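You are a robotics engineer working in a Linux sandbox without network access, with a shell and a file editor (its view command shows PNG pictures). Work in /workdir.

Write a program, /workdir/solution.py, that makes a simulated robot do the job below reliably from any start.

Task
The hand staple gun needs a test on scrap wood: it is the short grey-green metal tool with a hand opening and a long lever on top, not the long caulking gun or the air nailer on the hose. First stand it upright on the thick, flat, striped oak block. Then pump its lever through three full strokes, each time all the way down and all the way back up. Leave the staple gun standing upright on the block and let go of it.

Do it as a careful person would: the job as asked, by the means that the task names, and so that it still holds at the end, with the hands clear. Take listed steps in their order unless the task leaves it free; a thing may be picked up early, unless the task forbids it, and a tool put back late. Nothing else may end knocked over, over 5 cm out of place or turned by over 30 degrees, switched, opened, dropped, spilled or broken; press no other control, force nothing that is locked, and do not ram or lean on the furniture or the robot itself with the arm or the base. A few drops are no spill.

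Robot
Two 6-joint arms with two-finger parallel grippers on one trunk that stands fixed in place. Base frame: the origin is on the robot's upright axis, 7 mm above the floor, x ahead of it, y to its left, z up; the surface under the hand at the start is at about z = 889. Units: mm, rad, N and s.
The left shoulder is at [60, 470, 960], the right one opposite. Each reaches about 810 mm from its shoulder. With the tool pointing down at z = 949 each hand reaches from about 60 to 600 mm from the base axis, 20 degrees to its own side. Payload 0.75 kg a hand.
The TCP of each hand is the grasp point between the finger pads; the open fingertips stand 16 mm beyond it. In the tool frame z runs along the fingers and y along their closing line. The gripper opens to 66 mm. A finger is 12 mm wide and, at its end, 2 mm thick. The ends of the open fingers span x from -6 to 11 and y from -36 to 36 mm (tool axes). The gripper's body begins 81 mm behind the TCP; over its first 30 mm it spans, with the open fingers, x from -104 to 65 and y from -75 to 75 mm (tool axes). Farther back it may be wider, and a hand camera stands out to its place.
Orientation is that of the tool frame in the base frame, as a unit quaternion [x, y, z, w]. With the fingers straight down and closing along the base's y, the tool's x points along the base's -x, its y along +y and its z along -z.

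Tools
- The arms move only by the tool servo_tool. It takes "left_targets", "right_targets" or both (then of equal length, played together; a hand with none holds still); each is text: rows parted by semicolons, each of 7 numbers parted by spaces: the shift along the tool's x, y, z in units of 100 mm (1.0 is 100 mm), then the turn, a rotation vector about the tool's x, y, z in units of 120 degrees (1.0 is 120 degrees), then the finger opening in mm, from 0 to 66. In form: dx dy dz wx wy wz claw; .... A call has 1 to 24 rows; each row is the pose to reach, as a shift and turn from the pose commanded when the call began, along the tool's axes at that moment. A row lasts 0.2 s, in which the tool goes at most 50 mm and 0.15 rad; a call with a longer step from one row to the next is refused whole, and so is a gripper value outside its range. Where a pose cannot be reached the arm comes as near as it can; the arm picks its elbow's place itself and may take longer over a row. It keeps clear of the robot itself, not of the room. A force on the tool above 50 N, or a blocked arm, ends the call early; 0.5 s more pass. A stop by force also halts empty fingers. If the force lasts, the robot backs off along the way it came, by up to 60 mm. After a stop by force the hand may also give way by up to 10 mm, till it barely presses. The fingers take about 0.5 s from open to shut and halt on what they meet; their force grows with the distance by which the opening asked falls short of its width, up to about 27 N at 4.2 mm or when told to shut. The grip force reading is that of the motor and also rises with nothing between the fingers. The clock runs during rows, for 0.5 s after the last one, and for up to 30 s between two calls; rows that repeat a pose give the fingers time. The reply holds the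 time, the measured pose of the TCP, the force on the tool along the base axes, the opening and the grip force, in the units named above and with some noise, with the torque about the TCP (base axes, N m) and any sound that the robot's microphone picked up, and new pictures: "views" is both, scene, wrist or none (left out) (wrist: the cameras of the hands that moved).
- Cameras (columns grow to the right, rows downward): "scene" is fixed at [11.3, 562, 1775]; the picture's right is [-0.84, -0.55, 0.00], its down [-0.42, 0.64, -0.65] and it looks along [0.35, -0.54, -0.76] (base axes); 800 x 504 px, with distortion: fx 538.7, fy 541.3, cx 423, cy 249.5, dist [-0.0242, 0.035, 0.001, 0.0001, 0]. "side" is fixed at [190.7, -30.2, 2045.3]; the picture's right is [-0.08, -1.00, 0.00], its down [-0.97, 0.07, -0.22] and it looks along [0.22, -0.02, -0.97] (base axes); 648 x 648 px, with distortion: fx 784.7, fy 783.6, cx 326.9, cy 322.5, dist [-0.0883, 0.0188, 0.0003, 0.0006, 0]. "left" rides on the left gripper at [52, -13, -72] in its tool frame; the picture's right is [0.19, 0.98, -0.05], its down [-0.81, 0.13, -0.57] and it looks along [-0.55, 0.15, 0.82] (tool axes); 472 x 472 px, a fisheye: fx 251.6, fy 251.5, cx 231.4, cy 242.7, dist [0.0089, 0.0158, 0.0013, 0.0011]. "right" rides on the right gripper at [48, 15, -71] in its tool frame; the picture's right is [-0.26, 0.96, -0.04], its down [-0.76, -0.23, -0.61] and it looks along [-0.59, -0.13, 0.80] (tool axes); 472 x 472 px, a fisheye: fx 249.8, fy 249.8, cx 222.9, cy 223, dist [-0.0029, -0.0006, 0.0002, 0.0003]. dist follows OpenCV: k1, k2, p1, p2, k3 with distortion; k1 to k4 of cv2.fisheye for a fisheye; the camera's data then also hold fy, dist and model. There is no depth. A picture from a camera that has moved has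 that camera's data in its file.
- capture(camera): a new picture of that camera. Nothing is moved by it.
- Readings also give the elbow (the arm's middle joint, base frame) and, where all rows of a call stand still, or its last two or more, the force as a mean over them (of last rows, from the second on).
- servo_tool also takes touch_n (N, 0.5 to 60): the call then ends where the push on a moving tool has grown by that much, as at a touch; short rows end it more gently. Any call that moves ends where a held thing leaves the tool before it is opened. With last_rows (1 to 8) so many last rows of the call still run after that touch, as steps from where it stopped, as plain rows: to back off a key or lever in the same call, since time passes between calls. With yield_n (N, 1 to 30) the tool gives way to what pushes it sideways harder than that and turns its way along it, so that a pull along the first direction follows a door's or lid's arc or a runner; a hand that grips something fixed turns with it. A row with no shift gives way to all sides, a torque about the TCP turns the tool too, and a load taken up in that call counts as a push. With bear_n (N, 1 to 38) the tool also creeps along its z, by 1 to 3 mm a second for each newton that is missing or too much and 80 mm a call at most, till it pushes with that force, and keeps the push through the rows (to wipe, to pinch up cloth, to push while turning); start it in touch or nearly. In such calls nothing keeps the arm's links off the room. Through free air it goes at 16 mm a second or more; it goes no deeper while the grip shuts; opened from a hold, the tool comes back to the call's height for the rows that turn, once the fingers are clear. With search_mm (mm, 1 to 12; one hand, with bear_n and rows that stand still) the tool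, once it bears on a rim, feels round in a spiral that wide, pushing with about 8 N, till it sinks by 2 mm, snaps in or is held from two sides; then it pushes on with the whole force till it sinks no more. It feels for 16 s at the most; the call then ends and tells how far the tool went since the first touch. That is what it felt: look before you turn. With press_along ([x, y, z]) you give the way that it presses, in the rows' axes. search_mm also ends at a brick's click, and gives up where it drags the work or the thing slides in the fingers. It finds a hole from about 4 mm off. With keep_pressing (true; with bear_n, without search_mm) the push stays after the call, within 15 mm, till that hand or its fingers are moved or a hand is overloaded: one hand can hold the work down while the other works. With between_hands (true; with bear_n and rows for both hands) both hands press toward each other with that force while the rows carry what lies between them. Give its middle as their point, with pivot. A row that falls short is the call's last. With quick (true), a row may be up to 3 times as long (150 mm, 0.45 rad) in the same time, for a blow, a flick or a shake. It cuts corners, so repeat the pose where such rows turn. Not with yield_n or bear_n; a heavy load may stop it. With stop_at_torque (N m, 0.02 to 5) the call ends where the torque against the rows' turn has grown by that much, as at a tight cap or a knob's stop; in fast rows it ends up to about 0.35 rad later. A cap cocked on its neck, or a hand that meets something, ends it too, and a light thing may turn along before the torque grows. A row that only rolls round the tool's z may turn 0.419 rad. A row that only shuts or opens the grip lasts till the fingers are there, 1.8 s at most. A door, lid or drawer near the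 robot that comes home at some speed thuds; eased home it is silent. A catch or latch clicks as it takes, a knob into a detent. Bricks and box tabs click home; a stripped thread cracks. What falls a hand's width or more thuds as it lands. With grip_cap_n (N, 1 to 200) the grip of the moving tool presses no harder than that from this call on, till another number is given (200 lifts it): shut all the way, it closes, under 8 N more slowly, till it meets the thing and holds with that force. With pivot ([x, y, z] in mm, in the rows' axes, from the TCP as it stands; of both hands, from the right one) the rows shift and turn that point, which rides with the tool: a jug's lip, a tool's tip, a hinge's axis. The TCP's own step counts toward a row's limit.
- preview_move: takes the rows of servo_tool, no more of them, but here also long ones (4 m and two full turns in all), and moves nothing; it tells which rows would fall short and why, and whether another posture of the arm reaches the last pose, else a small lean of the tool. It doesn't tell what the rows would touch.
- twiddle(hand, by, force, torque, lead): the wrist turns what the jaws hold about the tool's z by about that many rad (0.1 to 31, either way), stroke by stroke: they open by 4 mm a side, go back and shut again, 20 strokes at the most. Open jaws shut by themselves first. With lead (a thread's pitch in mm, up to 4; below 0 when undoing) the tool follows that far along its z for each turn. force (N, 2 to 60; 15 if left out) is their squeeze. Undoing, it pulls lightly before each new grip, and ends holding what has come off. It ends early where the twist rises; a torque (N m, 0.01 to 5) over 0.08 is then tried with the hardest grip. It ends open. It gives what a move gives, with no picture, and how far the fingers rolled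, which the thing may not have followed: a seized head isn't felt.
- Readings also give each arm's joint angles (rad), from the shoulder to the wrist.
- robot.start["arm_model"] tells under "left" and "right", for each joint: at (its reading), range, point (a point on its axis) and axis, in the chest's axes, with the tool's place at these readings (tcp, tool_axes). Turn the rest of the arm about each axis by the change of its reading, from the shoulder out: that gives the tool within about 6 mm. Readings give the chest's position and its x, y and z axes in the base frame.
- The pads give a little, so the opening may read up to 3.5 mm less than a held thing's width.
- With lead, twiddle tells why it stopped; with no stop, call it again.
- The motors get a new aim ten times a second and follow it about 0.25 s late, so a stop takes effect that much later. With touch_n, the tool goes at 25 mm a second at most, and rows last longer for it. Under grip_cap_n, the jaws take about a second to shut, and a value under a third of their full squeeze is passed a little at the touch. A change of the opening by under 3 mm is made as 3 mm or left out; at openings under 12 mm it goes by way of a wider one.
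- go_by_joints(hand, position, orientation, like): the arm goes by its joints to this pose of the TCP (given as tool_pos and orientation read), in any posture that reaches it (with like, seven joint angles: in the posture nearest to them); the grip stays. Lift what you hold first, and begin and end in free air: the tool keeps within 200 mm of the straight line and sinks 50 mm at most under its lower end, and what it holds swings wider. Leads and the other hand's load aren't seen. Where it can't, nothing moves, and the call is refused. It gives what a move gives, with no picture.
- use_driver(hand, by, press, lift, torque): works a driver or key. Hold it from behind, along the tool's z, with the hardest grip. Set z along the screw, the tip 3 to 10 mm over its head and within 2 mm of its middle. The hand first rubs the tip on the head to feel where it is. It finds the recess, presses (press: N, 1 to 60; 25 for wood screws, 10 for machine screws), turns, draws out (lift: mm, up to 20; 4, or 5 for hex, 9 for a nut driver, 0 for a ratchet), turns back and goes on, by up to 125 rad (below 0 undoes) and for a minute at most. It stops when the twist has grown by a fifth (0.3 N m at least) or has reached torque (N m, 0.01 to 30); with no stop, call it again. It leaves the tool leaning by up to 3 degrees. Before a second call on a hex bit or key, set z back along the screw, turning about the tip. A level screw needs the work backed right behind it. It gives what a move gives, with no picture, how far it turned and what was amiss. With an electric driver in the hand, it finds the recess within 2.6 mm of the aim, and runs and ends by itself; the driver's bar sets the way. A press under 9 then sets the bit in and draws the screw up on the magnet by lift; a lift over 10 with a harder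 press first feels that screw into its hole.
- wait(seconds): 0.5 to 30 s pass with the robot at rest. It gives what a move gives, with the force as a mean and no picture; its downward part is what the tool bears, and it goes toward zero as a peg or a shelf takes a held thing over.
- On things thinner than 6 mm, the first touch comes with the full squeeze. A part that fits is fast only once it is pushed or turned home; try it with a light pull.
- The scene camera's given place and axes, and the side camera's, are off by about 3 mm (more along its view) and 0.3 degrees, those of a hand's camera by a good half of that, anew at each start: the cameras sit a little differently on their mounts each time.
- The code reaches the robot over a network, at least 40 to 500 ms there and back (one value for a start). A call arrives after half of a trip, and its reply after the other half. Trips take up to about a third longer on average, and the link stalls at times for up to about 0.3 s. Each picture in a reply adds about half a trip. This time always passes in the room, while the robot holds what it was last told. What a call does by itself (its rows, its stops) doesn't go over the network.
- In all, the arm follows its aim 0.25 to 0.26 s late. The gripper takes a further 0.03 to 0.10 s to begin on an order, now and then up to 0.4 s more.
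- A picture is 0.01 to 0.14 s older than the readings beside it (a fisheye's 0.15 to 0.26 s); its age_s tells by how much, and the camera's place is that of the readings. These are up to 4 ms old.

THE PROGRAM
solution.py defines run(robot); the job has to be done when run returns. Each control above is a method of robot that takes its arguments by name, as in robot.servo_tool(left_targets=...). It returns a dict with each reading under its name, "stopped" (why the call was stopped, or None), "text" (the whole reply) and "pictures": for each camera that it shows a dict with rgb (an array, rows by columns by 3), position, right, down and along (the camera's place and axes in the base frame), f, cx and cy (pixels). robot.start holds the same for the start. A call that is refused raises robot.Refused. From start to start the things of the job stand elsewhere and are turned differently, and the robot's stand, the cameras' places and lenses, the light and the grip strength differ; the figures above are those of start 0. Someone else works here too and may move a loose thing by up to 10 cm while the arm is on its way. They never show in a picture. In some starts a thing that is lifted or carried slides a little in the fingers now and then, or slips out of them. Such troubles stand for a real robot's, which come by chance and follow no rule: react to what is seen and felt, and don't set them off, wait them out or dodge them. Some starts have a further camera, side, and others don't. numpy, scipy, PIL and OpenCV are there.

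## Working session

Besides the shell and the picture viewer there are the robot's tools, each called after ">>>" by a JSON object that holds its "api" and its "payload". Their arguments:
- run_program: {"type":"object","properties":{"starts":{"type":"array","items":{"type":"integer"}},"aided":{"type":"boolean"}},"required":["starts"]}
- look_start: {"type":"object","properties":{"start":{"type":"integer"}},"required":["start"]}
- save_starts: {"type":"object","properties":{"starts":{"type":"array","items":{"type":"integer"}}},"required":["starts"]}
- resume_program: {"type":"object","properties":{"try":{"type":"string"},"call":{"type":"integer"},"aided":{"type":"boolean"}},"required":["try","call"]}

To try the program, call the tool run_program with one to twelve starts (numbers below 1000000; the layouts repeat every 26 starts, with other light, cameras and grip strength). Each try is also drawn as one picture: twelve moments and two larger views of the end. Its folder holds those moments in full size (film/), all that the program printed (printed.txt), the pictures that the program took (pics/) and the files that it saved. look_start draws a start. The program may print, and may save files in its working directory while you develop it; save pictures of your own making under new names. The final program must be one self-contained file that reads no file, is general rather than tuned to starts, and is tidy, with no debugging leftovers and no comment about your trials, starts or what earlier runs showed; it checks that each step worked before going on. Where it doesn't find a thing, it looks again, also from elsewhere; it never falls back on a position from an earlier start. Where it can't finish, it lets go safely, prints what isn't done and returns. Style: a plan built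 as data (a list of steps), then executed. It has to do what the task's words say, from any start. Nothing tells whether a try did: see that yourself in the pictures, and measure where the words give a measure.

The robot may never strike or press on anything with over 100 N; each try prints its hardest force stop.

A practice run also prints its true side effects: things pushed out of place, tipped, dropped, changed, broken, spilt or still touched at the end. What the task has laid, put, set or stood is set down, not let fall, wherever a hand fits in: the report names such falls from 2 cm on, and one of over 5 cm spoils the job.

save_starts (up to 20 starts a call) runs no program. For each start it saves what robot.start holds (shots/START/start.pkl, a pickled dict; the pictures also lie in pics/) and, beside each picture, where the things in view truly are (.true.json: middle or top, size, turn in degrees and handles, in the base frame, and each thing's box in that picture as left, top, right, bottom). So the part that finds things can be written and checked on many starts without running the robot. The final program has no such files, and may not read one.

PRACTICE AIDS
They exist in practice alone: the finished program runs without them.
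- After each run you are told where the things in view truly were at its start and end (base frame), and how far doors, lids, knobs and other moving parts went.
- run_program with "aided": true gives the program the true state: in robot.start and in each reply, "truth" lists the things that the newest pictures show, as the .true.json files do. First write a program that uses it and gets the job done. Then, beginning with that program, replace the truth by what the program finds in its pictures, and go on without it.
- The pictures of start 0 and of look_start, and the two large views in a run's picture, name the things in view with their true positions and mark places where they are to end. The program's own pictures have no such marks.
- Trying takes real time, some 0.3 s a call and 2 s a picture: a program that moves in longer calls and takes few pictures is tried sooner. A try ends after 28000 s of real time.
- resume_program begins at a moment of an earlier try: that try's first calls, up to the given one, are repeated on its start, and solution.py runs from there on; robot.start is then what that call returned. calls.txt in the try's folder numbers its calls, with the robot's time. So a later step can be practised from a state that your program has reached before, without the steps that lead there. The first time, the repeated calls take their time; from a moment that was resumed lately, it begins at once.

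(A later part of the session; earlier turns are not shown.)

```bash
cd /workdir && cat src/a_geom.py src/b_arm.py
```

```text
"""Stand the staple gun on the oak block and pump its lever three times.

The gun, the block and the things near them are found by fitting box models to the edges in the
pictures.  From what is seen a plan is built as a list of steps and then executed.  Every step
checks its own result; where one fails, the robot lets go, looks again and plans anew.

Lengths are in mm and angles in rad.  A pose is a 4 x 4 matrix.
"""
from contextlib import suppress
from dataclasses import dataclass, replace
from functools import cached_property, lru_cache
from itertools import product
from operator import itemgetter

import cv2
import numpy as np
from scipy.spatial import cKDTree
from scipy.spatial.transform import Rotation

DEG = np.pi / 180
UP = np.array([0.0, 0.0, 1.0])


# ---------------------------------------------------------------- poses

def turn(axis, angle):
    """Pose (or stack of poses) that turns about the axis 'x', 'y' or 'z'."""
    angle = np.asarray(angle, float)
    i, j = {"x": (1, 2), "y": (2, 0), "z": (0, 1)}[axis]
    pose = np.tile(np.eye(4), angle.shape + (1, 1))
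    pose[..., i, i] = pose[..., j, j] = np.cos(angle)
    pose[..., j, i] = np.sin(angle)
    pose[..., i, j] = -np.sin(angle)
    return pose


def shift(x=0.0, y=0.0, z=0.0):
    """Pose (or stack of poses) that only shifts."""
    offset = np.stack(np.broadcast_arrays(x, y, z), -1)
    pose = np.tile(np.eye(4), offset.shape[:-1] + (1, 1))
    pose[..., :3, 3] = offset
    return pose


def nudged(pose, step):
    """The pose shifted by step[:3] and turned in place by the rotation vector step[3:]."""
    new = pose.copy()
    new[:3, 3] += step[:3]
    new[:3, :3] = cv2.Rodrigues(np.array(step[3:6], float))[0] @ pose[:3, :3]
    return new


def step_between(first, second):
    """The step with which `nudged` makes the second pose of the first."""
    rotation = Rotation.from_matrix(second[:3, :3] @ first[:3, :3].T).as_rotvec()
    return np.r_[second[:3, 3] - first[:3, 3], rotation]


def apart(first, second):
    """How far poses are apart, with a turn counting as the way of a point 90 mm off its axis."""
    return np.sqrt((((first - second) * [64, 64, 64, 1]) ** 2).sum((-1, -2)))


def inverse(pose):
    return np.linalg.inv(pose)


def place(pose, points):
    """Points given in the pose's own frame, in the frame around it."""
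    points = np.asarray(points, float)
    if pose.ndim == 2:
        return points @ pose[:3, :3].T + pose[:3, 3]
    return points @ np.swapaxes(pose[..., :3, :3], -1, -2) + pose[..., None, :3, 3]


def length(vectors):
    return np.linalg.norm(vectors, axis=-1)


def unit(vectors):
    return vectors / (length(vectors)[..., None] + 1e-9)


def wrapped(angle):
    return (angle + np.pi) % (2 * np.pi) - np.pi


def yaw_of(pose):
    return np.arctan2(pose[..., 1, 0], pose[..., 0, 0])


def tilt_of(pose):
    return np.arccos(np.clip(pose[..., 2, 2], -1, 1))


def standing(x, y, z, yaw):
    return shift(x, y, z) @ turn("z", yaw)


# ---------------------------------------------------------------- shapes

def box(x, y, z, rounding=0.5, frame=np.eye(4)):
    """A box between the given bounds as (pose of its middle, half sizes, edge rounding)."""
    bounds = np.array([x, y, z], float)
    return frame @ shift(*bounds.mean(1)), np.ptp(bounds, axis=1) / 2, rounding


class Shape:
    """A solid made of rounded boxes, with sample points along their edges."""

    def __init__(self, boxes, spacing):
        self.boxes = [(inverse(pose), half) for pose, half, _ in boxes]
        rows = []
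        for number, (pose, half, rounding) in enumerate(boxes):
            axes, inner = pose[:3, :3].T, half - rounding
            for i, one, other in product(range(3), (-1, 1), (-1, 1)):
                j, k = (i + 1) % 3, (i + 2) % 3
                count = max(1, round(2 * inner[i] / spacing))
                middle = pose[:3, 3] + one * inner[j] * axes[j] + other * inner[k] * axes[k]
                for along in ((np.arange(count) + 0.5) / count * 2 - 1) * inner[i]:
                    rows.append([*(middle + along * axes[i]), *axes[i], *(one * axes[j]),
                                 *(other * axes[k]), rounding, number])
        rows = np.array(rows)
        self.points, self.tangents, self.face_a, self.face_b = np.split(rows[:, :12], 4, axis=1)
        self.rounding, self.owner = rows[:, 12:13], rows[:, 13]
        self.middle = (self.points.min(0) + self.points.max(0)) / 2

    def distance(self, points):
        """Distance of the points from the solid, below zero inside it."""
        nearest = np.inf
        for to_box, half in self.boxes:
            excess = np.abs(place(to_box, points)) - half
            nearest = np.minimum(nearest, length(np.maximum(excess, 0)) + np.minimum(excess.max(-1), 0))
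        return nearest

    def crossed(self, points, rays, owner=-1):
        """Whether the solid lies ahead of each point on its ray, and whether behind it."""
        ahead, behind = np.zeros((2, len(points)), bool)
        for number, (to_box, half) in enumerate(self.boxes):
            start, way = place(to_box, points), rays @ to_box[:3, :3].T + 1e-9
            first, second = (-half - start) / way, (half - start) / way
            enter, leave = np.minimum(first, second).max(1), np.maximum(first, second).min(1)
            hit = (enter < leave) & (owner != number)
            ahead |= hit & (leave > 0)
            behind |= hit & (enter < 0)
        return ahead, behind

    def edges(self, eye):
        """Edges seen from the eye: points, tangents, outward normals, and which are outline."""
        sight = unit(eye - self.points)
        facing_a, facing_b = (self.face_a * sight).sum(1) > 0, (self.face_b * sight).sum(1) > 0
        rim, corner = facing_a != facing_b, unit(self.face_a + self.face_b)
        across = unit(np.cross(self.tangents, sight))
        across *= np.sign((across * corner).sum(1, keepdims=True))
        normals = np.where(rim[:, None], across, corner)
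        points = self.points + self.rounding * normals
        hidden, backed = self.crossed(points + 1.2 * normals, sight, self.owner)
        seen = (facing_a | facing_b) & ~hidden & (np.abs((self.tangents * sight).sum(1)) < 0.93)
        return points[seen], self.tangents[seen], across[seen], (rim & ~backed)[seen]


# The gun's frame: origin under the middle of its base, x toward its head, z up.  All shapes have
# their usual size here; the size that they have in this room is fitted.
LEVER_TRAVEL = 24 * DEG
BLOCK_HALF = np.array([130.0, 100.0])
BLOCK_HEIGHT = 38.0


def lever_frame(pressed):
    """Frame at the lever's hinge; the lever lies along its -x."""
    return shift(46.8, 0, 109.5) @ turn("y", 18 * DEG - pressed)


@lru_cache(maxsize=None)
def gun_shape(pressed=0.0):
    return Shape([box((-87.5, 87.5), (-15, 15), (0, 25), 1),
                  box((39.5, 87.5), (-15, 15), (21, 115), 3),
                  box((-87.5, -69), (-15, 15), (21, 72), 1),
                  box((-87.5, 36), (-15, 15), (67, 89), 4.5),
                  box((-146, -9), (-12.5, 12.5), (-5, 5), 3, lever_frame(pressed))], 6)


BLOCK = Shape([box((-130, 130), (-100, 100), (0, BLOCK_HEIGHT), 1.5)], 9)
BOARD = Shape([box((-160, 160), (-10, 10), (12, 114))], 9)
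CRADLE = Shape([box((-140, 140), (-60, 60), (0, 12))]
               + [box((x - 15, x + 15), (y - 15, y + 15), (10, 61))
                  for x, y in product((-115, 115), (-26, 26))], 9)
STAND = Shape([box((-260, 190), (-620, 620), (785, 860))], 20)


# ---------------------------------------------------------------- the arms' build

SIDES = ("left", "right")
OPEN = 66.0
RESERVE = 12.0                          # by which the wrist stays short of the arm's full stretch


def frustum(first, second, count=(3, 3, 5)):
    """Points that fill the solid between two rectangles, each (x0, x1, y0, y1, z)."""
    return np.array([(x, y, z) for x0, x1, y0, y1, z in np.linspace(first, second, count[2])
                     for x, y in product(np.linspace(x0, x1, count[0]), np.linspace(y0, y1, count[1]))])


def finger_parts(opening):
    inner = opening / 2
    tip, knee = (-4, 9, inner, inner + 3, 16), (-16, 20, inner + 3, inner + 42, -40)
    root = (-20, 24, inner + 4, inner + 42, -81)
    return [part * [1, sign, 1] for sign in (-1, 1)
            for part in (frustum(tip, knee, (3, 2, 7)), frustum(knee, root, (4, 2, 4)))]


def corner_angle(first, second, opposite):
    """The angle between two sides of a triangle."""
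    return np.arccos(np.clip((first ** 2 + second ** 2 - opposite ** 2) / (2 * first * second), -1, 1))


class Arm:
    """Kinematics and outline of one arm.  All its six angles count right-handed."""

    def __init__(self, start, side):
        model = start["arm_model"][side]
        points = np.array(model["point"]) + start["chest position"]
        self.side = side
        self.shoulder = points[1]
        upper = points[3] - points[1]
        self.upper, self.fore = length(upper), length(points[5] - points[3])
        self.tool = length(np.array(model["tcp"]) - model["point"][5])
        outward = np.cross(model["axis"][1], UP)
        self.crook = np.arctan2(upper @ outward, upper[2]) - model["at"][1]
        self.limits = np.delete(np.array(model["range"]), 2, 0)
        self.signs = np.where([1, 0, 0, 1, 0, 1], np.sign(model["axis"][0][2]), 1)
        camera = inverse(self.pose(start)) @ camera_pose(start["pictures"][side])
        self.body = [place(camera, frustum((-10, 10, -10, 10, 0), (-10, 10, -10, 10, -20), (3, 3, 3))),
                     frustum((-25, 25, -75, 75, -81), (-25, 25, -75, 75, -105), (4, 11, 2)),
                     frustum((-30, 30, -35, 35, -105), (-30, 30, -35, 35, -220)),
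                     frustum((-104, -58, -23, 23, -81), (-104, -25, -23, 23, -135), (8, 3, 5))]
        self.hull = np.vstack(finger_parts(OPEN) + self.body)

    def pose(self, reply):
        pose = shift(*reply[self.side + "_tool_pos"])
        pose[:3, :3] = Rotation.from_quat(reply[self.side + "_orientation"]).as_matrix()
        return pose

    def angles(self, reply):
        return np.delete(reply[self.side + "_joint angles"], 2) * self.signs

    def frames(self, angles):
        """Poses of the upper arm, the forearm and the tool."""
        waist, lift, elbow, roll, bend, twist = np.moveaxis(angles, -1, 0)
        upper = shift(*self.shoulder) @ turn("z", waist) @ turn("y", lift + self.crook)
        fore = upper @ shift(z=self.upper) @ turn("y", elbow - self.crook)
        wrist = fore @ shift(z=self.fore) @ turn("z", roll) @ turn("y", bend) @ turn("z", twist)
        return upper, fore, wrist @ shift(z=self.tool)

    def to_wrist(self, poses):
        return poses[..., :3, 3] - self.tool * poses[..., :3, 2] - self.shoulder

    def solve(self, poses):
        """Joint angles for tool poses."""
        wrist = self.to_wrist(poses)
        a, b, span = self.upper, self.fore, length(wrist)
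        waist, slope = np.arctan2(wrist[..., 1], wrist[..., 0]), np.arccos(wrist[..., 2] / span)
        lift = slope - corner_angle(a, span, b) - self.crook
        fore = slope + corner_angle(b, span, a)
        rest = turn("y", -fore) @ turn("z", -waist) @ poses
        return np.stack([waist, lift, fore - lift, np.arctan2(rest[..., 1, 2], rest[..., 0, 2]), tilt_of(rest),
                         np.arctan2(rest[..., 2, 1], -rest[..., 2, 0])], -1)

    def within_reach(self, poses, reserve=RESERVE):
        """Tool poses leaned about the TCP just as far as the arm's length asks for, and that lean."""
        outward, along = poses[..., :3, 3] - self.shoulder, poses[..., :3, 2]
        allowed = corner_angle(length(outward), self.tool, self.upper + self.fore - reserve)
        lean = np.maximum(np.arccos(np.clip((unit(outward) * along).sum(-1), -1, 1)) - allowed, 0)
        turns = Rotation.from_rotvec((unit(np.cross(along, outward)) * lean[..., None]).reshape(-1, 3))
        leaned = poses.copy()
        leaned[..., :3, :3] = turns.as_matrix().reshape(*lean.shape, 3, 3) @ poses[..., :3, :3]
        return leaned, lean

    def strain(self, poses):
        """The lean that tool poses need; infinite near a joint's limit or a straight wrist."""
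        leaned, lean = self.within_reach(poses)
        angles = self.solve(leaned)
        to_limit = np.minimum(angles - self.limits[:, 0], self.limits[:, 1] - angles).min(-1)
        return np.where((to_limit > 0.12) & (angles[..., 4] > 0.28), lean, np.inf)

    def with_shoulder_at(self, poses, lift):
        """Tool poses shifted outward or inward until the shoulder has that angle."""
        wrist = self.to_wrist(poses)
        level, rise = wrist * [1, 1, 0], wrist[..., 2] - self.upper * np.cos(lift + self.crook)
        reach = self.upper * np.sin(lift + self.crook) + np.sqrt(np.maximum(self.fore ** 2 - rise ** 2, 0))
        return shift(*(unit(level) * reach[..., None] - level).T) @ poses

    def leverage(self, poses):
        """The elbow's distance from the line from shoulder to TCP.

        Where it is short, the joints' friction reads as a large force and may stop the arm."""
        span = np.minimum(length(self.to_wrist(poses)), self.upper + self.fore - RESERVE)
        reach, along = poses[..., :3, 3] - self.shoulder, poses[..., :3, 2]
        dip = np.arcsin(unit(reach - self.tool * along)[..., 2]) - np.arcsin(unit(reach)[..., 2])
        return self.upper * np.sin(corner_angle(self.upper, span, self.fore) + dip)

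    def link_parts(self, angles):
        upper, fore, _ = self.frames(angles)
        return [place(frame, frustum((-28, 28, -32, 32, 0), (-28, 28, -32, 32, size), (2, 2, 9)))
                for frame, size in ((upper, self.upper), (fore, self.fore))]

    def visible_parts(self, reply, camera):
        """Convex pieces of the arm that may hide things from the named camera."""
        pose, fingers = self.pose(reply), finger_parts(reply[self.side + "_opening"])
        if camera == self.side:
            return [place(pose, part) for part in fingers]
        return [place(pose, part) for part in fingers + self.body] + self.link_parts(self.angles(reply))
```

```bash
cd /workdir && cat src/e_act.py src/f_job.py exp/hooks.py
```

```text
# ---------------------------------------------------------------- moving

# By how much the shoulder (for each metre of reach) and the elbow hang under their commands
# while they yield and while they lift, with the hand empty and with the gun in it.
SAGS = {False: np.array([(0.5, 0.0), (4.8, 0.6)]) * DEG, True: np.array([(2.2, 0.0), (4.9, 1.1)]) * DEG}


class Stopped(Setback):
    """The robot ended a move early."""


class Hand(Arm):
    """Moves one arm.  Goals are true poses: the arm's sag and the error of its readings are made up for."""

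    def __init__(self, rig, side):
        super().__init__(rig.reply, side)
        self.rig, self.command, self.opening = rig, self.pose(rig.reply), OPEN
        self.skew = np.eye(4)           # the tool's true pose in the frame in which it is read
        self.grasp = None               # how the hand holds the gun

    @property
    def read(self):
        return self.pose(self.rig.reply)

    @property
    def actual(self):
        return self.read @ self.skew

    @property
    def gap(self):
        return self.rig.reply[self.side + "_opening"]

    def lowest(self, poses):
        return place(poses, self.hull)[..., 2].min(-1)

    def wake(self):
        """Rise a little by the joints, so that the commanded pose is known from here on."""
        goal = shift(z=25) @ self.read
        reply = self.rig.call("go_by_joints", hand=self.side, position=goal[:3, 3].tolist(),
                              orientation=Rotation.from_matrix(goal[:3, :3]).as_quat().tolist())
        self.command = self.read if reply["stopped"] else goal

    def drive(self, commands, pace):
        """Run through commanded poses at up to `pace` mm a row."""
        poses, previous = [], self.command
        for command in commands:
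            step = step_between(previous, command)
            count = int(max(length(step[:3]) / pace, length(step[3:]) / min(pace / 130, 0.12))) + 1
            poses += [nudged(previous, step * (k + 1) / count) for k in range(count)]
            previous = command
        poses = self.within_reach(np.array(poses), 5.0)[0]
        for part in np.array_split(poses, -(-len(poses) // 24)):
            steps = inverse(self.command) @ part
            rows = np.c_[steps[:, :3, 3] / 100, Rotation.from_matrix(steps[:, :3, :3]).as_rotvec() / (120 * DEG),
                         np.full(len(part), self.opening)]
            text = "; ".join(" ".join(f"{value:.6f}" for value in row) for row in rows)
            reply = self.rig.call("servo_tool", **{self.side + "_targets": text})
            if reply["stopped"] or "out of reach" in reply["text"]:
                self.command = self.read
                raise Stopped(f"the {self.side} arm did not get there: {reply['stopped'] or 'out of reach'}")
            self.command = part[-1]

    def push(self, goal):
        """A short move against something: the command keeps the lead that it has."""
        self.drive([nudged(goal @ inverse(self.skew), step_between(self.read, self.command))], 8)

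    def follow(self, goals, pace=15, slack=2.5):
        """Go through the goals, but up to `slack` mm farther out if that spares the shoulder a lift."""
        yielding, lifting = SAGS[self.grasp is not None]
        commands, previous, share = [], self.solve(self.read), None
        for goal in self.within_reach(np.array(goals) @ inverse(self.skew), 7.0)[0]:
            angles, kept = self.solve(goal), self.with_shoulder_at(goal, previous[1])
            resting = apart(kept, goal) < (slack if angles[1] < previous[1] else 1.0)
            if resting:
                angles = self.solve(kept)
            last_share, share = share, 1.0 * (angles < previous)[1:3]
            if resting:
                share[0] = 0.3 + 0.4 * share[1]
            sag = (yielding + share * (lifting - yielding)) * [length(goal[:2, 3] - self.shoulder[:2]) / 1000, 1]
            reversing = last_share is None or abs(share[0] - last_share[0]) > 0.5
            commands += [self.frames(stage - np.pad(sag, (1, 3)))[2] for stage in [previous] * reversing + [angles]]
            previous = angles
        self.drive(commands, pace)

    def settle(self, goal, tolerance):
        """Go to the goal and correct until the readings agree with it."""
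        trim = np.zeros(3)
        for _ in range(4):
            self.follow([shift(*trim) @ goal])
            miss = goal[:3, 3] - self.actual[:3, 3]
            if length(miss) < tolerance:
                return
            trim += np.clip(0.8 * miss, -6, 6)
        if length(miss) > tolerance + 4:
            raise Setback(f"the {self.side} hand is held up")

    def swing(self, goal):
        """Go through free air by the joints, no lower than the two ends of the way."""
        ends = self.within_reach(np.array([self.read, goal @ inverse(self.skew)]))[0]
        poses = self.frames(np.linspace(*self.solve(ends), int(apart(*ends) / 30) + 2))[2]
        dip = np.linspace(*self.lowest(ends), len(poses)) - self.lowest(poses)
        self.follow((shift(z=np.maximum(dip, 0)) @ poses @ self.skew)[1:], 40)

    def raised(self, pose, height):
        """The pose moved up until all of the hand is above that height."""
        for _ in range(3):
            pose = shift(z=max(height - self.lowest(self.within_reach(pose)[0]), 0)) @ pose
        return pose

    def rise(self, height):
        way = self.raised(self.actual, height)[2, 3] - self.actual[2, 3]
        if way > 3:
            self.follow(shift(z=np.linspace(0, way, int(way / 20) + 2)[1:]) @ self.actual, 20, 8)

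    def set_fingers(self, opening):
        if opening != self.opening or opening > self.gap + 5:
            self.opening = opening
            self.drive([self.command] * 3, 10)


class Rig:
    """The robot with its latest readings, its hands and its cameras."""

    def __init__(self, robot):
        self.robot, self.reply = robot, robot.start
        self.hands = {side: Hand(self, side) for side in SIDES}
        self.fixed_cameras = [name for name in robot.start["pictures"] if name not in SIDES]
        self.last_views = {}

    def call(self, control, **arguments):
        try:
            self.reply = getattr(self.robot, control)(**arguments)
        except self.robot.Refused as refusal:
            raise Setback(f"{control} was refused: {refusal}") from refusal
        return self.reply

    def views(self, cameras):
        """New pictures.  Each camera is expected to be off its given pose as it was the last time."""
        self.call("wait", seconds=0.5)
        views = []
        for name in cameras:
            parts = [part for hand in self.hands.values() for part in hand.visible_parts(self.reply, name)]
            view = View(name, self.robot.capture(camera=name)["pictures"][name], parts)
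            if name in self.last_views:
                last = self.last_views[name]
                travel = length(step_between(last.given, view.given) / np.repeat([300, 1], 3))
                view.pose = view.expected = view.given @ inverse(last.given) @ last.pose
                view.doubt *= 0.1 if travel < 0.003 else min(0.45 + travel, 1)
            views.append(view)
        return views

    def learn(self, views):
        """Keep the cameras' fitted poses; a hand is off its readings as its camera is."""
        for view in views:
            self.last_views[view.name] = view
            if view.on_hand:
                hand = self.hands[view.name]
                hand.skew = inverse(hand.read) @ view.pose @ inverse(view.given) @ hand.read


# ---------------------------------------------------------------- the job

STROKES = 3
ATTEMPTS = 12
# Where the hands look from: x, sideways distance, z, heading toward the middle, pitch.
OUTLOOKS = [(310, 390, 1300, 40 * DEG, 34 * DEG), (400, 260, 1330, 10 * DEG, 42 * DEG),
            (290, 520, 1340, 25 * DEG, 20 * DEG)]


def outlook(hand, number=0):
    x, y, z, heading, pitch = OUTLOOKS[number]
    sign = np.sign(hand.shoulder[1])
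    return standing(x, sign * y, z, -sign * heading) @ turn("y", np.pi - pitch)


def folded(hand):
    return shift(*hand.shoulder + [190, 0, 300]) @ turn("y", np.pi)


def set_cameras(views, things, others=()):
    for view in views:
        if view.on_hand:
            aim(view, things, others)


class Job:
    """The steps of the job.  Each raises Setback unless it has worked."""

    def __init__(self, robot):
        self.rig = Rig(robot)
        self.hands = list(self.rig.hands.values())
        self.room = None
        self.hand = None                # the one that is at work, away from its outlook
        self.press = None
        self.lever_was_down = False
        self.strokes = 0

    # ------------------------------------------------ looking

    def survey(self):
        """Find everything afresh, from one outlook after another."""
        for number in range(len(OUTLOOKS)):
            views = self.rig.views(self.rig.fixed_cameras)
            for hand in self.hands:
                hand.swing(outlook(hand, number))
            views += self.rig.views(SIDES)
            for lead in views:
                gun, block = find_work(lead, views)
                if min(support(views, gun, [block]), support(views, block, [gun])) > 0.6:
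                    brink = find_brink(views, gun, block)
                    self.room = Room(gun, block, find_clutter(views, gun, block, brink), brink)
                    self.rig.learn(views)
                    for hand in self.hands * (number > 0):
                        hand.swing(outlook(hand))
                    return
            for hand in self.hands:
                hand.swing(folded(hand))
        raise Setback("the staple gun and the oak block were not both found")

    def look(self):
        """Bring the room and the hands' errors up to date."""
        room, views = self.room, self.rig.views([*self.rig.fixed_cameras, *SIDES])
        grasp = self.hand and self.hand.grasp
        gun, block = replace(room.gun, loose=bool(grasp)), room.block
        if grasp:
            gun = replace(gun, pose=self.hand.actual @ inverse(grasp.pose))
            set_cameras(views, [block, *room.clutter], [gun])
            own = next(view for view in views if view.name == self.hand.side)
            correction = own.pose @ inverse(own.expected)
            gun, pivot = replace(gun, pose=correction @ gun.pose), (correction @ self.hand.actual)[:3, 3]
            gun = gun.moved(best_step(views, [gun], [block], pivot, np.repeat([3, 4 * DEG], 3))[0], pivot)
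        else:
            set_cameras(views, [gun, block, *room.clutter])
        gun, block = adjust(views, [gun, block], room.clutter)
        if support(views, block, [gun]) < 0.6:
            block = find(views, block, block.middle[:2] + square(80, 80).reshape(-1, 2), 45, HALF_TURN)[0]
            set_cameras(views, [gun, block, *room.clutter])
            gun, block = adjust(views, [gun, block], room.clutter)
        if not grasp and support(views, gun, [block]) < 0.6:
            gun = find(views, gun, gun.middle[:2] + square(80, 80).reshape(-1, 2), 45, FULL_TURN, [block])[0]
            set_cameras(views, [gun, block, *room.clutter])
            gun, block = adjust(views, [gun, block], room.clutter)
        if min(support(views, gun, [block]), support(views, block, [gun])) < 0.45:
            raise Setback("the staple gun or the block is not where it was")
        room.gun, room.block = gun, block
        self.rig.learn(views)

    def lever_angle(self):
        return lever_angle(list(self.rig.last_views.values()), self.room.gun)

    def check_grip(self):
        if not 15 < self.hand.gap < 40:
            self.hand.grasp = None
            raise Setback("the staple gun is not in the hand")

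    def see_grasp(self):
        """Find how the gun sits in the hand; return by how much it hangs lower than it did."""
        hand = self.hand
        self.check_grip()
        self.look()
        before, hand.grasp = hand.grasp, replace(hand.grasp, pose=inverse(self.room.gun.pose) @ hand.actual)
        return -place(before.pose @ inverse(hand.grasp.pose), FOOTPRINT * self.room.size)[:, 2].min()

    def see_stance(self):
        """The held gun rests on something: return its pose there if it stood straight."""
        room, hand = self.room, self.hand
        self.see_grasp()
        stance = room.stance()
        error = shift(z=stance[2, 3] - room.gun.to_room(FOOTPRINT)[:, 2].min())
        if abs(error[2, 3]) > 16:
            raise Setback("the staple gun does not rest where it should")
        room.gun = replace(room.gun, pose=error @ room.gun.pose)
        hand.skew = inverse(hand.read) @ error @ hand.actual
        return stance

    # ------------------------------------------------ moving the gun

    @property
    def safe_height(self):
        return self.room.stance()[2, 3] + GUN_TOP * self.room.size + 30

    def come_above(self, hand, pose):
        if self.hand is not hand:
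            self.withdraw()
        self.hand = hand
        hand.rise(self.safe_height)
        hand.set_fingers(OPEN)
        hand.swing(hand.raised(pose, self.safe_height))

    def withdraw(self):
        if self.hand:
            self.hand.rise(self.safe_height)
            self.hand.set_fingers(OPEN)
            self.hand.swing(outlook(self.hand))
            self.hand = None

    def take(self, grasp, planned):
        hand, room = grasp.hand, self.room
        self.come_above(hand, room.gun.pose @ grasp.pose)
        for height, tolerance in ((40, 7), (0, 3.5)):
            self.look()
            if apart(planned, room.gun.pose) > 25:
                raise Setback("the staple gun is not where it was planned for")
            hand.settle(shift(z=height) @ room.gun.pose @ grasp.pose, tolerance)
        hand.set_fingers(0)
        hand.grasp = replace(grasp, pose=inverse(room.gun.pose) @ hand.actual)
        self.check_grip()

    def slide(self, goal):
        """Slide the held gun over its ground until it is seen to stand at the goal."""
        hand, room = self.hand, self.room
        for tries in range(8):
            stance = self.see_stance()
            cost, tools = slide_route(room, hand.grasp, stance, goal)
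            miss = step_between(hand.actual, tools[-1])
            if length(miss[:3]) < 7 + 2 * tries and length(miss[3:] * [1, 1, 0.7]) < (3.5 + tries / 2) * DEG:
                return
            if cost > 30:
                raise Setback("there is no clear way for the staple gun")
            tools = tools[:20]
            with suppress(Stopped):
                for leg in np.array_split(shift(z=2) @ tools[1:], len(tools) // 6 + 1):
                    hand.follow(leg, 7)
                    self.check_grip()
                self.lower(tools[-1])
        raise Setback("the staple gun could not be slid to its place")

    def lift_over(self, goal):
        """Lift the held gun just clear of the block, carry it across and set it down."""
        hand, room = self.hand, self.room
        cost, tools = lift_route(room, hand.grasp, room.stance(), goal)
        if cost > 30:
            raise Setback("there is no clear way onto the block")
        high = tools[tools[:, 2, 3] > tools[:, 2, 3].max() - 1]
        skew, block, droop, trim = hand.skew, room.block.pose, 0, 0
        for leg in [high[:1], *np.array_split(high, len(high) // 8 + 1)]:
            for _ in range(4):
                hand.follow(shift(z=droop + trim) @ leg, 10, np.inf)
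                short, leg = leg[-1, 2, 3] + droop - hand.actual[2, 3], leg[-1:]
                if short < 5:
                    break
                trim += min(short, 8)
            droop, hand.skew = droop + self.see_grasp(), skew
            if short > 10 or droop > 30 or apart(block, room.block.pose) > 15:
                raise Setback("the staple gun does not get clear over the block")
        self.lower(tools[-1])

    def lower(self, tool):
        """Lower the held gun toward that pose of the tool until the ground bears it."""
        hand = self.hand
        above = hand.actual[2, 3] - tool[2, 3]
        while above > -28 and hand.actual[2, 3] - tool[2, 3] - above < (6 if above < 0 else 12):
            above -= np.clip(above / 2, 6, 10)
            hand.follow([shift(z=above) @ tool], 6, np.inf)

    def let_go(self):
        room, hand = self.room, self.hand
        hand.set_fingers(OPEN)
        hand.grasp = None
        room.gun = replace(room.gun, pose=room.stance())
        hand.rise(self.safe_height)

    # ------------------------------------------------ pumping the lever

    def check_placed(self):
        if not self.room.gun_is_placed():
            raise Setback("the staple gun does not stand well on the block")

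    def reach_lever(self):
        room = self.room
        self.press = best_press(room, self.hands)
        if self.press is None:
            raise Setback("the lever cannot be reached")
        self.come_above(self.press.hand, self.press.pose(room.gun.pose, room.size))
        self.look()
        self.hand.set_fingers(0)
        self.hand.settle(shift(z=22) @ self.press.pose(room.gun.pose, room.size), 6)
        self.look()

    def press_down(self):
        """Press the lever along its arc until it is felt and seen to be at its stop."""
        room, hand = self.room, self.hand
        self.check_placed()
        arc = np.array([press_point(room.gun.pose, room.size, angle) for angle in np.linspace(LEVER_TRAVEL, 0, 9)])
        top = self.press.pose(room.gun.pose, room.size)
        hand.settle(shift(z=7) @ top, 3.5)
        height, idle = arc[-1, 2] + 7, 0
        with suppress(Stopped):
            while idle < 8 and hand.read[2, 3] - hand.command[2, 3] < 95:
                near_stop = height < arc[0, 2] + 10
                step = 4 if near_stop else 12
                hand.push(with_tip_at(top, [*(np.interp(height - 4, arc[:, 2], xy) for xy in arc.T[:2]), height - step]))
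                before, height = height, (hand.actual[:3, 3] + fingertip(hand.actual))[2]
                idle = idle + step if near_stop and before - height < 0.1 * step else 0
        room.gun = replace(room.gun, shape=gun_shape(LEVER_TRAVEL))
        self.look()
        self.lever_was_down = True

    def let_up(self):
        """Let the lever come back up along its arc and see that it has."""
        room, hand = self.room, self.hand
        room.gun = replace(room.gun, shape=gun_shape())
        lead = step_between(hand.read, hand.command)
        arc = np.array([self.press.pose(room.gun.pose, room.size, share * LEVER_TRAVEL) for share in np.linspace(1, 0, 6)])
        arc = shift(*hand.actual[:2, 3] - arc[0, :2, 3]) @ arc
        hand.drive([nudged(pose @ inverse(hand.skew), share * lead) for pose, share in zip(arc, np.linspace(0.8, 0, 6))], 15)
        hand.follow([shift(z=22) @ arc[-1]])
        self.look()
        self.strokes += self.lever_was_down
        self.lever_was_down = False

    def finish(self):
        self.withdraw()
        self.look()
        self.check_placed()
        for hand in self.hands:
            hand.swing(folded(hand))

    # ------------------------------------------------ the plan

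    def plan(self):
        """What is left to do, as a list of steps with their arguments."""
        room, steps = self.room, []
        if not (room.gun_is_placed() and (self.strokes == STROKES or best_press(room, self.hands))):
            for grasp, stops in Planner(room, self.hands).moves():
                steps.append((self.take, grasp, stops[0]))
                for last, stop in zip(stops, stops[1:]):
                    if room.ground(stop) != room.ground(last):
                        steps.append((self.lift_over, stop))
                    steps.append((self.slide, stop))
                steps += [(self.let_go,), (self.look,)]
        if self.strokes < STROKES:
            steps += [(self.check_placed,), (self.reach_lever,)]
            steps += [(self.press_down,), (self.let_up,)] * (STROKES - self.strokes)
        return steps + [(self.finish,)]


def run(robot):
    job = Job(robot)
    try:
        for hand in job.hands:
            hand.wake()
        job.survey()
        for step, *arguments in job.plan():
            step(*arguments)
    except Setback as setback:
        print("Not done:", setback)


# ---- development hooks
import pickle as _pk, time as _time, traceback as _tb
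np.set_printoptions(suppress=True,precision=1,linewidth=250)
_run=run; _T={}; _N=[0]; _LOG=[]; _OUT=[None]
def _log(*a):
    print(_N[0],*a,file=_OUT[0],flush=True)
def _gname(g): return '%s%s x%d p%d%s'%(g.hand.side[0].upper(),'',g.pose[0,3],round(np.arcsin(g.pose[0,2])/DEG),'f' if g.pose[1,1]<0 else '')
def _tr():
    g=_T.get('staple gun'); l=_T.get('staple gun lever',{})
    return '' if not g else '| T %s y%.1f t%s lev %s'%(np.array(g['centre']),g['yaw'],g.get('tilt',0),l.get('now'))
class _Rec:
    def __init__(s,r): s.r=r; s.start=r.start; s.Refused=r.Refused; s.note('start',{},r.start)
    def note(s,n,k,rep):
        for t in rep.get('truth',[]): _T[t['name']]=t
        _LOG.append((n,k,{**rep,'pictures':{c:{a:b for a,b in p.items() if a!='rgb'} for c,p in rep.get('pictures',{}).items()}}))
    def __getattr__(s,n):
        def f(**k):
            rep=getattr(s.r,n)(**k); _N[0]+=1; s.note(n,k,rep); return rep
        return f
def _wrap(cls,name,before=None,after=None):
    old=getattr(cls,name)
    def new(self,*a,**k):
        if before: before(self,*a,**k)
        try: r=old(self,*a,**k)
        except Setback as e:
            if not hasattr(e,'seen'): e.seen=1; _log('!! SETBACK in',name,str(e)[:130])
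            raise
        finally:
            if after: after(self,*a,**k)
        return r
    new.__name__=name; setattr(cls,name,new)
_D=[1,1,1,DEG,DEG,DEG]
_G=[None]
def _bfollow(h,goals,*a,**k): _G[0]=np.array(goals).reshape(-1,4,4)[-1]
def _adrive(h,*a,**k):
    F=np.array(h.rig.reply[h.side+'_wrist_force']); o=unit((h.read[:3,3]-h.shoulder)*[1,1,0]); R=np.array([o,np.cross(UP,o),UP])
    _log('    mv',h.side[0],'z%.1f'%h.actual[2,3],'' if _G[0] is None else 'e%d,%d,%d'%tuple((R@(h.actual[:3,3]-_G[0][:3,3])).round()),'d%d'%h.leverage(h.read),'L%d'%(h.command[2,3]-h.read[2,3]),'F%d,%d,%d'%tuple(R@F),'g%.0f'%h.gap,_tr()); _G[0]=None
def _alook(j,*a,**k):
    r=j.room
    if r is None: return
    V=list(j.rig.last_views.values()); g=r.gun; o=''
    if 'staple gun' in _T:
        t=_T['staple gun']; o='err %s %.1f'%(g.to_room([0,0,57.5])-t['centre'],wrapped(yaw_of(g.pose)-t['yaw']*DEG)/DEG)
    _log('  look',g.pose[:3,3],'y%.1f r%.1f p%.1f'%(yaw_of(g.pose)/DEG,g.pose[2,1]/DEG,-g.pose[2,0]/DEG),o,'sup',' '.join('%s%.2f/%d'%(v.name[:2],support([v],g,[r.block]),v.evidence(g,[r.block])[1]) for v in V),'blk %.2f lv%d'%(support(V,r.block,[g]),round(j.lever_angle()/DEG)),'skew',step_between(j.hand.read,j.hand.actual)/_D if j.hand else '',_tr())
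_wrap(Hand,'drive',after=_adrive); _wrap(Hand,'follow',before=_bfollow); _wrap(Hand,'push',before=_bfollow)
for _n in ('look','survey'): _wrap(Job,_n,after=_alook)
for _n in ('take','slide','lift_over','reach_lever','press_down','let_up','finish','let_go','lower','recover','nudge','stand_up','search'):
    if hasattr(Job,_n): _wrap(Job,_n,before=lambda j,*a,_n=_n,**k:_log('STEP',_n,*[_gname(x) if isinstance(x,Grasp) else np.r_[x[:3,3],yaw_of(x)/DEG] if isinstance(x,np.ndarray) and x.shape==(4,4) else '' for x in a],'cpu %.0f'%_time.process_time()))
def run(robot):
    _OUT[0]=_OUT[0] or open('log.txt','w')
    if 'left' not in robot.start['pictures']:
        for c in ('scene','side','left','right'):
            try: robot.start['pictures'].update(robot.capture(camera=c)['pictures'])
            except robot.Refused: pass
    try: _run(_Rec(robot))
    except Exception: _log(_tb.format_exc()); raise
    finally:
        if type(robot).__name__!='Replay': _pk.dump(_LOG,open('rec.pkl','wb'))
```

```bash
cd /workdir && cat src/d_plan.py
```

```text
# ---------------------------------------------------------------- planning

FOOTPRINT = np.array([(x, y, 0.0) for x, y in product(np.linspace(-87.5, 87.5, 9), (-15, 15))])
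GUN_HULL = gun_shape().points[::7]
GUN_TOP = 160.0
PRESS_RADIUS = 122.0                    # from the lever's hinge to where it is pressed
CARRY_HEIGHT = 16.0                     # above the block


class Setback(Exception):
    """Something did not turn out as planned."""


def lacking(value, wanted, scale):
    """A cost that grows as the value falls short of what is wanted."""
    return (np.maximum(wanted - value, 0) / scale) ** 2


@dataclass
class Room:
    """What has been seen.  Its methods judge poses, or stacks of poses, of the gun."""
    gun: Thing
    block: Thing
    clutter: list
    brink: np.ndarray

    @property
    def size(self):
        return self.gun.size

    @property
    def bench_top(self):
        return self.block.pose[2, 3]

    @property
    def block_top(self):
        return self.bench_top + BLOCK_HEIGHT * self.size

    def beyond_block(self, poses):
        points = place(inverse(self.block.pose) @ poses, FOOTPRINT * self.size)
        return (np.abs(points[..., :2]) - BLOCK_HALF * self.size).max(-1)

    def block_margin(self, poses):
        return -self.beyond_block(poses).max(-1)

    def block_gap(self, poses):
        return self.beyond_block(poses).min(-1)

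    def brink_margin(self, poses):
        return place(inverse(self.brink), poses[..., :3, 3])[..., 0]

    def middle_margin(self, poses):
        middle = place(inverse(self.block.pose), poses[..., :3, 3])
        return (BLOCK_HALF * self.size - np.abs(middle[..., :2])).min(-1)

    def off_block_edge(self, poses):
        """How far the gun is from touching the block's side or from tipping over its edge."""
        return np.maximum(self.middle_margin(poses) - 20, self.block_gap(poses))

    def along_brink(self, poses):
        return place(inverse(self.brink) @ poses, FOOTPRINT * self.size)[..., 1]

    def straying(self, poses):
        """How far the gun is outside the stretch of bench between its present place and the block."""
        known, along = self.along_brink(np.array([self.gun.pose, self.block.pose])), self.along_brink(poses)
        return np.maximum(along.max(-1) - known.max(), known.min() - along.min(-1)) * (self.block_gap(poses) > 0)

    def ground(self, pose):
        return self.block_top if self.middle_margin(pose) > 0 else self.bench_top

    def stance(self):
        """The gun's pose if it stood straight on what is under it."""
        pose = self.gun.pose
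        return standing(*pose[:2, 3], self.ground(pose), yaw_of(pose))

    def gun_is_placed(self):
        pose = self.gun.pose
        return self.block_margin(pose) > 3 and abs(pose[2, 3] - self.block_top) < 8 and tilt_of(pose) < 6 * DEG

    @cached_property
    def clutter_field(self):
        corner = np.r_[self.clutter[0].middle[:2] - 330, self.bench_top]
        cells = corner + 6 * np.moveaxis(np.indices((111, 111, 34)), 0, -1)
        return corner, np.min([thing.distance(cells) for thing in self.clutter], 0)

    def clearance(self, poses, points):
        """Distance from the clutter of a body that is given by its points."""
        if not self.clutter:
            return np.full(poses.shape[:-2], np.inf)
        corner, field = self.clutter_field
        cells = np.clip(np.rint((place(poses, points) - corner) / 6).astype(int), 0, np.array(field.shape) - 1)
        return field[tuple(np.moveaxis(cells, -1, 0))].min(-1)


@dataclass(frozen=True, eq=False)
class Grasp:
    hand: Arm
    pose: np.ndarray                    # of the tool, in the gun's frame
    balanced: bool                      # near the centre of gravity, so that the gun can be lifted
    cost: float

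    def tools(self, gun_poses):
        return self.hand.within_reach(gun_poses @ self.pose)[0]

    def taken_at(self, gun_pose):
        """The grasp with the lean that the arm's length asks for there."""
        return replace(self, pose=inverse(gun_pose) @ self.tools(gun_pose))

    def effort(self, gun_poses, most_lean):
        """Cost of holding the gun in these poses."""
        tools = shift(z=8) @ gun_poses @ self.pose
        lean = self.hand.strain(tools) / most_lean
        return np.where(lean < 1, 3 * lean + 6 * lean ** 2, np.inf) + lacking(self.hand.leverage(tools), 180, 20)


def grasps_for(hand, size):
    """Ways to hold the gun across its width, by the lever or by the head."""
    gun, body = Thing(gun_shape(), "steel", np.eye(4), size), np.vstack(hand.body)
    spots = [*place(lever_frame(0), [(-radius, 0, 0) for radius in (130, 58, 41, 24)]), (68, 0, 102)]
    for spot, pitch, roll in product(np.array(spots), np.arange(-72, 73, 8) * DEG, (0, np.pi)):
        pose = shift(*spot * size) @ turn("y", np.pi - pitch) @ turn("z", roll) @ shift(z=6)
        gap, off_centre = gun.distance(place(pose, body)).min(), abs(spot[0] - 8)
        balanced = off_centre < 20
        if gap > 9 and (balanced or pitch * spot[0] <= 0):
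            cost = lacking(gap, 25, 12) + (pitch / (50 * DEG)) ** 2 + min(off_centre / 12, 2.5)
            yield Grasp(hand, pose, balanced, cost)


def press_point(gun_poses, size, pressed):
    """Where the fingertips bear on the lever when it is pressed that far."""
    return place(gun_poses, size * place(lever_frame(pressed), [[-PRESS_RADIUS, 0, 5]]))[..., 0, :]


def fingertip(poses):
    """The spot of the shut fingers' end that bears on a level surface, as an offset from the TCP."""
    x, z = poses[..., :3, 0], poses[..., :3, 2]
    return 16 * z + (2.5 - 6 * np.clip(4 * x[..., 2:], -1, 1)) * x


def with_tip_at(poses, points):
    poses = poses.copy()
    poses[..., :3, 3] = points - fingertip(poses)
    return poses


@dataclass(frozen=True, eq=False)
class Press:
    """A way to press the lever with the shut fingertips."""
    hand: Arm
    pitch: float
    roll: float

    def pose(self, gun_poses, size, pressed=0.0):
        way = press_point(gun_poses, size, 0.0) - self.hand.shoulder
        tool = turn("z", np.arctan2(way[..., 1], way[..., 0])) @ turn("y", np.pi - self.pitch) @ turn("z", self.roll)
        return with_tip_at(tool, press_point(gun_poses, size, pressed))

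    def cost(self, gun_poses, room):
        top, bottom = self.pose(gun_poses, room.size), self.pose(gun_poses, room.size, LEVER_TRAVEL)
        lean = self.hand.strain(np.array([shift(z=20) @ top, bottom, shift(z=-90) @ bottom])).max(0)
        way = top[..., :3, 3] - self.hand.shoulder
        crosswise = np.sin(np.arctan2(way[..., 1], way[..., 0]) - yaw_of(gun_poses))
        cost = np.where(lean > 0, np.inf, (self.pitch / (50 * DEG)) ** 2 + 0.2 * abs(self.roll) + 1.5 * crosswise ** 2
                        + lacking(self.hand.leverage(bottom), 260, 50))
        fine, body = np.isfinite(cost), np.vstack(self.hand.body)[::2]
        gap = np.inf
        for tool, pressed in ((top, 0.0), (bottom, LEVER_TRAVEL)):
            own = place(inverse(gun_poses[fine]) @ tool[fine], body) / room.size
            gap = np.minimum(gap, gun_shape(pressed).distance(own).min(-1))
        cost[fine] += lacking(np.minimum(gap, room.clearance(bottom[fine], body)), 28, 6)
        return cost


def presses_for(hands):
    return [Press(*option) for option in product(hands, np.arange(0, 73, 12) * DEG, (0, np.pi / 2, -np.pi / 2))]


def best_press(room, hands):
    presses = presses_for(hands)
    costs = [press.cost(room.gun.pose[None], room)[0] for press in presses]
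    return presses[np.argmin(costs)] if min(costs) < 15 else None


def ends_of(start, goal):
    """Two standing poses as rows of x, y, z and yaw."""
    ends = np.array([np.r_[pose[:3, 3], yaw_of(pose)] for pose in (start, goal)])
    ends[:, 3] = np.unwrap(ends[:, 3])
    return ends


def path_through(corners):
    """Standing poses at short intervals through corners, which are rows of x, y, z and yaw."""
    legs = [np.linspace(first, last, int(length((last - first) * [1, 1, 1, 90]) / 12) + 2)[1:]
            for first, last in zip(corners, corners[1:])]
    return standing(*np.vstack([corners[0], *legs]).T)


def route_cost(room, grasp, tools):
    """Cost of moving the held gun along these poses of the tool."""
    hand, poses = grasp.hand, tools @ inverse(grasp.pose)
    if hand.strain(tools).max() > 2 * DEG or np.abs(np.diff(hand.solve(tools), axis=0)).max() > 0.7:
        return np.inf

    def nearness(distances, wanted, scale):
        return lacking(distances, np.minimum(distances[0] + 4 * np.arange(len(poses)), wanted), scale)

    low = poses[:, 2, 3] < room.block_top + CARRY_HEIGHT / 2
    worries = (nearness(room.clearance(poses, GUN_HULL * room.size), 35, 7),
               nearness(room.clearance(tools, hand.hull), 30, 7),
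               nearness(room.off_block_edge(poses), 16, 4) * low,
               nearness(room.brink_margin(poses), 60, 12),
               lacking(-room.straying(poses), -15, 20),
               (tilt_of(poses) / (7 * DEG)) ** 2)
    return 0.03 * len(poses) + sum(worry.max() + 0.05 * worry.sum() for worry in worries)


def slide_route(room, grasp, start, goal):
    """The cheapest way found to slide the gun from one standing pose to another: cost and tool poses."""
    def judged(corners):
        tools = grasp.tools(path_through(corners))
        return route_cost(room, grasp, tools), tools, corners

    first, last = ends_of(start, goal)
    long_way = last - [0, 0, 0, 2 * np.pi * np.sign(last[3] - first[3])]
    best = min((judged(np.linspace(first, end, 4)) for end in (last, long_way)), key=itemgetter(0))
    chance = np.random.default_rng(0)
    for spread in np.geomspace(50, 10, 100):
        if not 0.03 * len(best[1]) + 0.2 < best[0] < np.inf:
            break
        detour = np.pad(chance.normal(size=(2, 4)) * spread * [1, 1, 0, 1 / 120], ((1, 1), (0, 0)))
        best = min(best, judged(best[2] + detour), key=itemgetter(0))
    return best[:2]


def lift_route(room, grasp, start, goal):
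    """The way up, across and down from one standing pose to another: cost and tool poses.

    So far out, the shoulder is too weak to raise the gun.  It may only yield; the elbow lifts."""
    corners = ends_of(start, goal)[[0, 0, 1, 1]]
    corners[1:3, 2] = room.block_top + CARRY_HEIGHT
    tools = grasp.tools(path_through(corners))
    shoulder = grasp.hand.solve(tools)[:, 1]
    shoulder = np.minimum(np.maximum.accumulate(shoulder), max(shoulder[0], shoulder[-1]))
    tools = grasp.hand.with_shoulder_at(tools, shoulder)
    return route_cost(room, grasp, tools), tools


def resting_places(room):
    """The gun's present pose and others in which it may stand, on block or bench; their costs."""
    yaws = np.arange(0, 360, 12) * DEG
    x, y, yaw = np.meshgrid(np.arange(-90, 91, 15), np.arange(-60, 61, 15), yaws)
    on_block = (room.block.pose @ standing(x, y, BLOCK_HEIGHT * room.size, yaw)).reshape(-1, 4, 4)
    ends = np.array([room.gun.middle, room.block.middle])
    low, high = ends.min(0), ends.max(0)
    x, y, yaw = np.meshgrid(np.arange(low[0] - 160, high[0] + 40, 20), np.arange(low[1] - 50, high[1] + 50, 20), yaws)
    on_bench = standing(x, y, room.bench_top, yaw).reshape(-1, 4, 4)
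    poses = np.concatenate([on_block[room.off_block_edge(on_block) > 15], on_bench[room.block_gap(on_bench) > 20]])
    gap, brink, stray = room.clearance(poses, GUN_HULL * room.size), room.brink_margin(poses), room.straying(poses)
    costs = (lacking(room.off_block_edge(poses), 40, 15) + lacking(gap, 50, 15) + lacking(brink, 85, 20)
             + lacking(-stray, -15, 20))
    keep = (gap > 15) & (brink > 42) & (stray < 50)
    return np.concatenate([room.gun.pose[None], poses[keep]]), np.r_[np.inf, costs[keep]]


class Planner:
    """Finds the moves that bring the gun onto the block, to where its lever can be pressed.

    A move is a grasp and the stops that the gun makes in it.  Often no one grasp reaches both
    the gun and the block.  Places are given by their numbers; the gun now stands at number 0."""

    def __init__(self, room, hands):
        self.room = room
        self.places, self.rest = resting_places(room)
        self.on_block = on_block = self.places[:, 2, 3] > room.bench_top + 20
        self.grasps = [grasp for hand in hands for grasp in grasps_for(hand, room.size)]
        self.take = np.array([5 + grasp.cost + 2 * grasp.effort(self.places, 32 * DEG) for grasp in self.grasps])
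        self.put = np.array([grasp.effort(self.places, 7 * DEG) for grasp in self.grasps]) + self.rest
        self.lift = np.array([[self.best_lift(grasp)[0] if grasp.balanced else np.inf] for grasp in self.grasps])
        margin = np.r_[0, room.block_margin(self.places[1:])]
        self.final = np.where(margin > 9, lacking(margin, 40, 15), np.inf)
        self.final[margin > 9] += np.min([press.cost(self.places[margin > 9], room) for press in presses_for(hands)], 0)
        self.to_go = self.final
        for _ in range(4):
            to_block, to_bench = (np.min(self.put + self.to_go, 1, where=where, initial=np.inf, keepdims=True)
                                  for where in (on_block, ~on_block))
            onward = np.where(on_block, to_block, np.minimum(to_bench, to_block + self.lift))
            self.to_go = np.minimum(self.final, (self.take + onward).min(0))

    def moves(self):
        moves, here = [], 0
        while self.final[here] > self.to_go[here] or not moves:
            grasp, stops = self.next_move(here)
            if grasp is None or len(moves) > 4:
                raise Setback("no way was found to bring the staple gun onto the block")
            moves.append((grasp, self.places[stops]))
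            here = stops[-1]
        return moves

    def next_move(self, here):
        """Try out the most promising moves from here; return the best one."""
        places, on_block = self.places, self.on_block
        climb = np.where(on_block == on_block[here], 0, np.where(on_block, self.lift, np.inf))
        costs = self.take[:, here, None] + self.put + self.to_go + climb + 0.002 * apart(places, places[here])
        costs[:, here] = np.inf
        for number in np.flatnonzero(np.isfinite(self.take[:, here])):
            costs[number] += crowding(self.room, self.grasps[number], places[here])
        best = np.inf, None, None
        for tries in range(60):
            number, there = best_cell(-costs)
            if costs[number, there] + 0.5 + 0.15 * tries >= best[0]:
                break
            grasp = self.grasps[number].taken_at(places[here])
            extra, stops = self.way(grasp, here, there)
            best = min(best, (costs[number, there] - climb[number, there] + extra, grasp, stops), key=itemgetter(0))
            alike = apart(places, places[there]) < 60
            costs[:, alike] += 0.3
            costs[number, alike] = np.inf
        return best[1:]

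    def way(self, grasp, here, there):
        """Cost and stops of the way between two places: slides, and one lift if it leads onto the block."""
        cost, stops = 0, [here, there]
        if self.on_block[there] != self.on_block[here]:
            cost, take_off, landing = self.best_lift(grasp, stops)
            stops = [here, take_off, landing, there]
        for first, last in np.reshape(stops, (-1, 2)):
            if first != last and np.isfinite(cost):
                cost += slide_route(self.room, grasp, self.places[first], self.places[last])[0]
        return cost, stops

    def best_lift(self, grasp, ends=()):
        """Cost, take-off and landing of the best lift onto the block, on the way between the ends."""
        places = self.places
        pause = 0.5 + self.rest / 2 + grasp.effort(places, 7 * DEG) / 2
        for end in ends:
            pause += 0.003 * apart(places, places[end]) * (self.on_block == self.on_block[end])
            pause[end] = 0
        order = np.argsort(pause * np.random.default_rng(0).random(len(places)) ** 2)[:np.isfinite(pause).sum()]
        below, above = order[~self.on_block[order]][:200], order[self.on_block[order]][:200]
        best = np.inf, 0, 0
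        if len(below) and len(above):
            before, after = (grasp.hand.solve(grasp.tools(places[numbers]))[:, 1] for numbers in (below, above))
            pauses = np.where(after > before[:, None] + 0.7 * DEG, pause[below, None] + pause[above], np.inf)
            costs = pauses + 0.006 * apart(places[below, None], places[above])
            for _ in range(8):
                i, j = best_cell(-costs)
                if costs[i, j] + 0.8 >= best[0]:
                    break
                cost = costs[i, j] + lift_route(self.room, grasp, places[below[i]], places[above[j]])[0]
                best = min(best, (cost, below[i], above[j]))
                costs[apart(places[below], places[below[i]]) < 35] = np.inf
        return best


def crowding(room, grasp, gun_pose):
    """Cost of how near the open hand comes to the gun and to the clutter in this grasp."""
    tool = grasp.tools(gun_pose)
    to_gun = replace(room.gun, pose=gun_pose).distance(place(tool, np.vstack(grasp.hand.body))).min()
    return lacking(to_gun, 14, 4) + lacking(room.clearance(tool, grasp.hand.hull), 25, 7)
```

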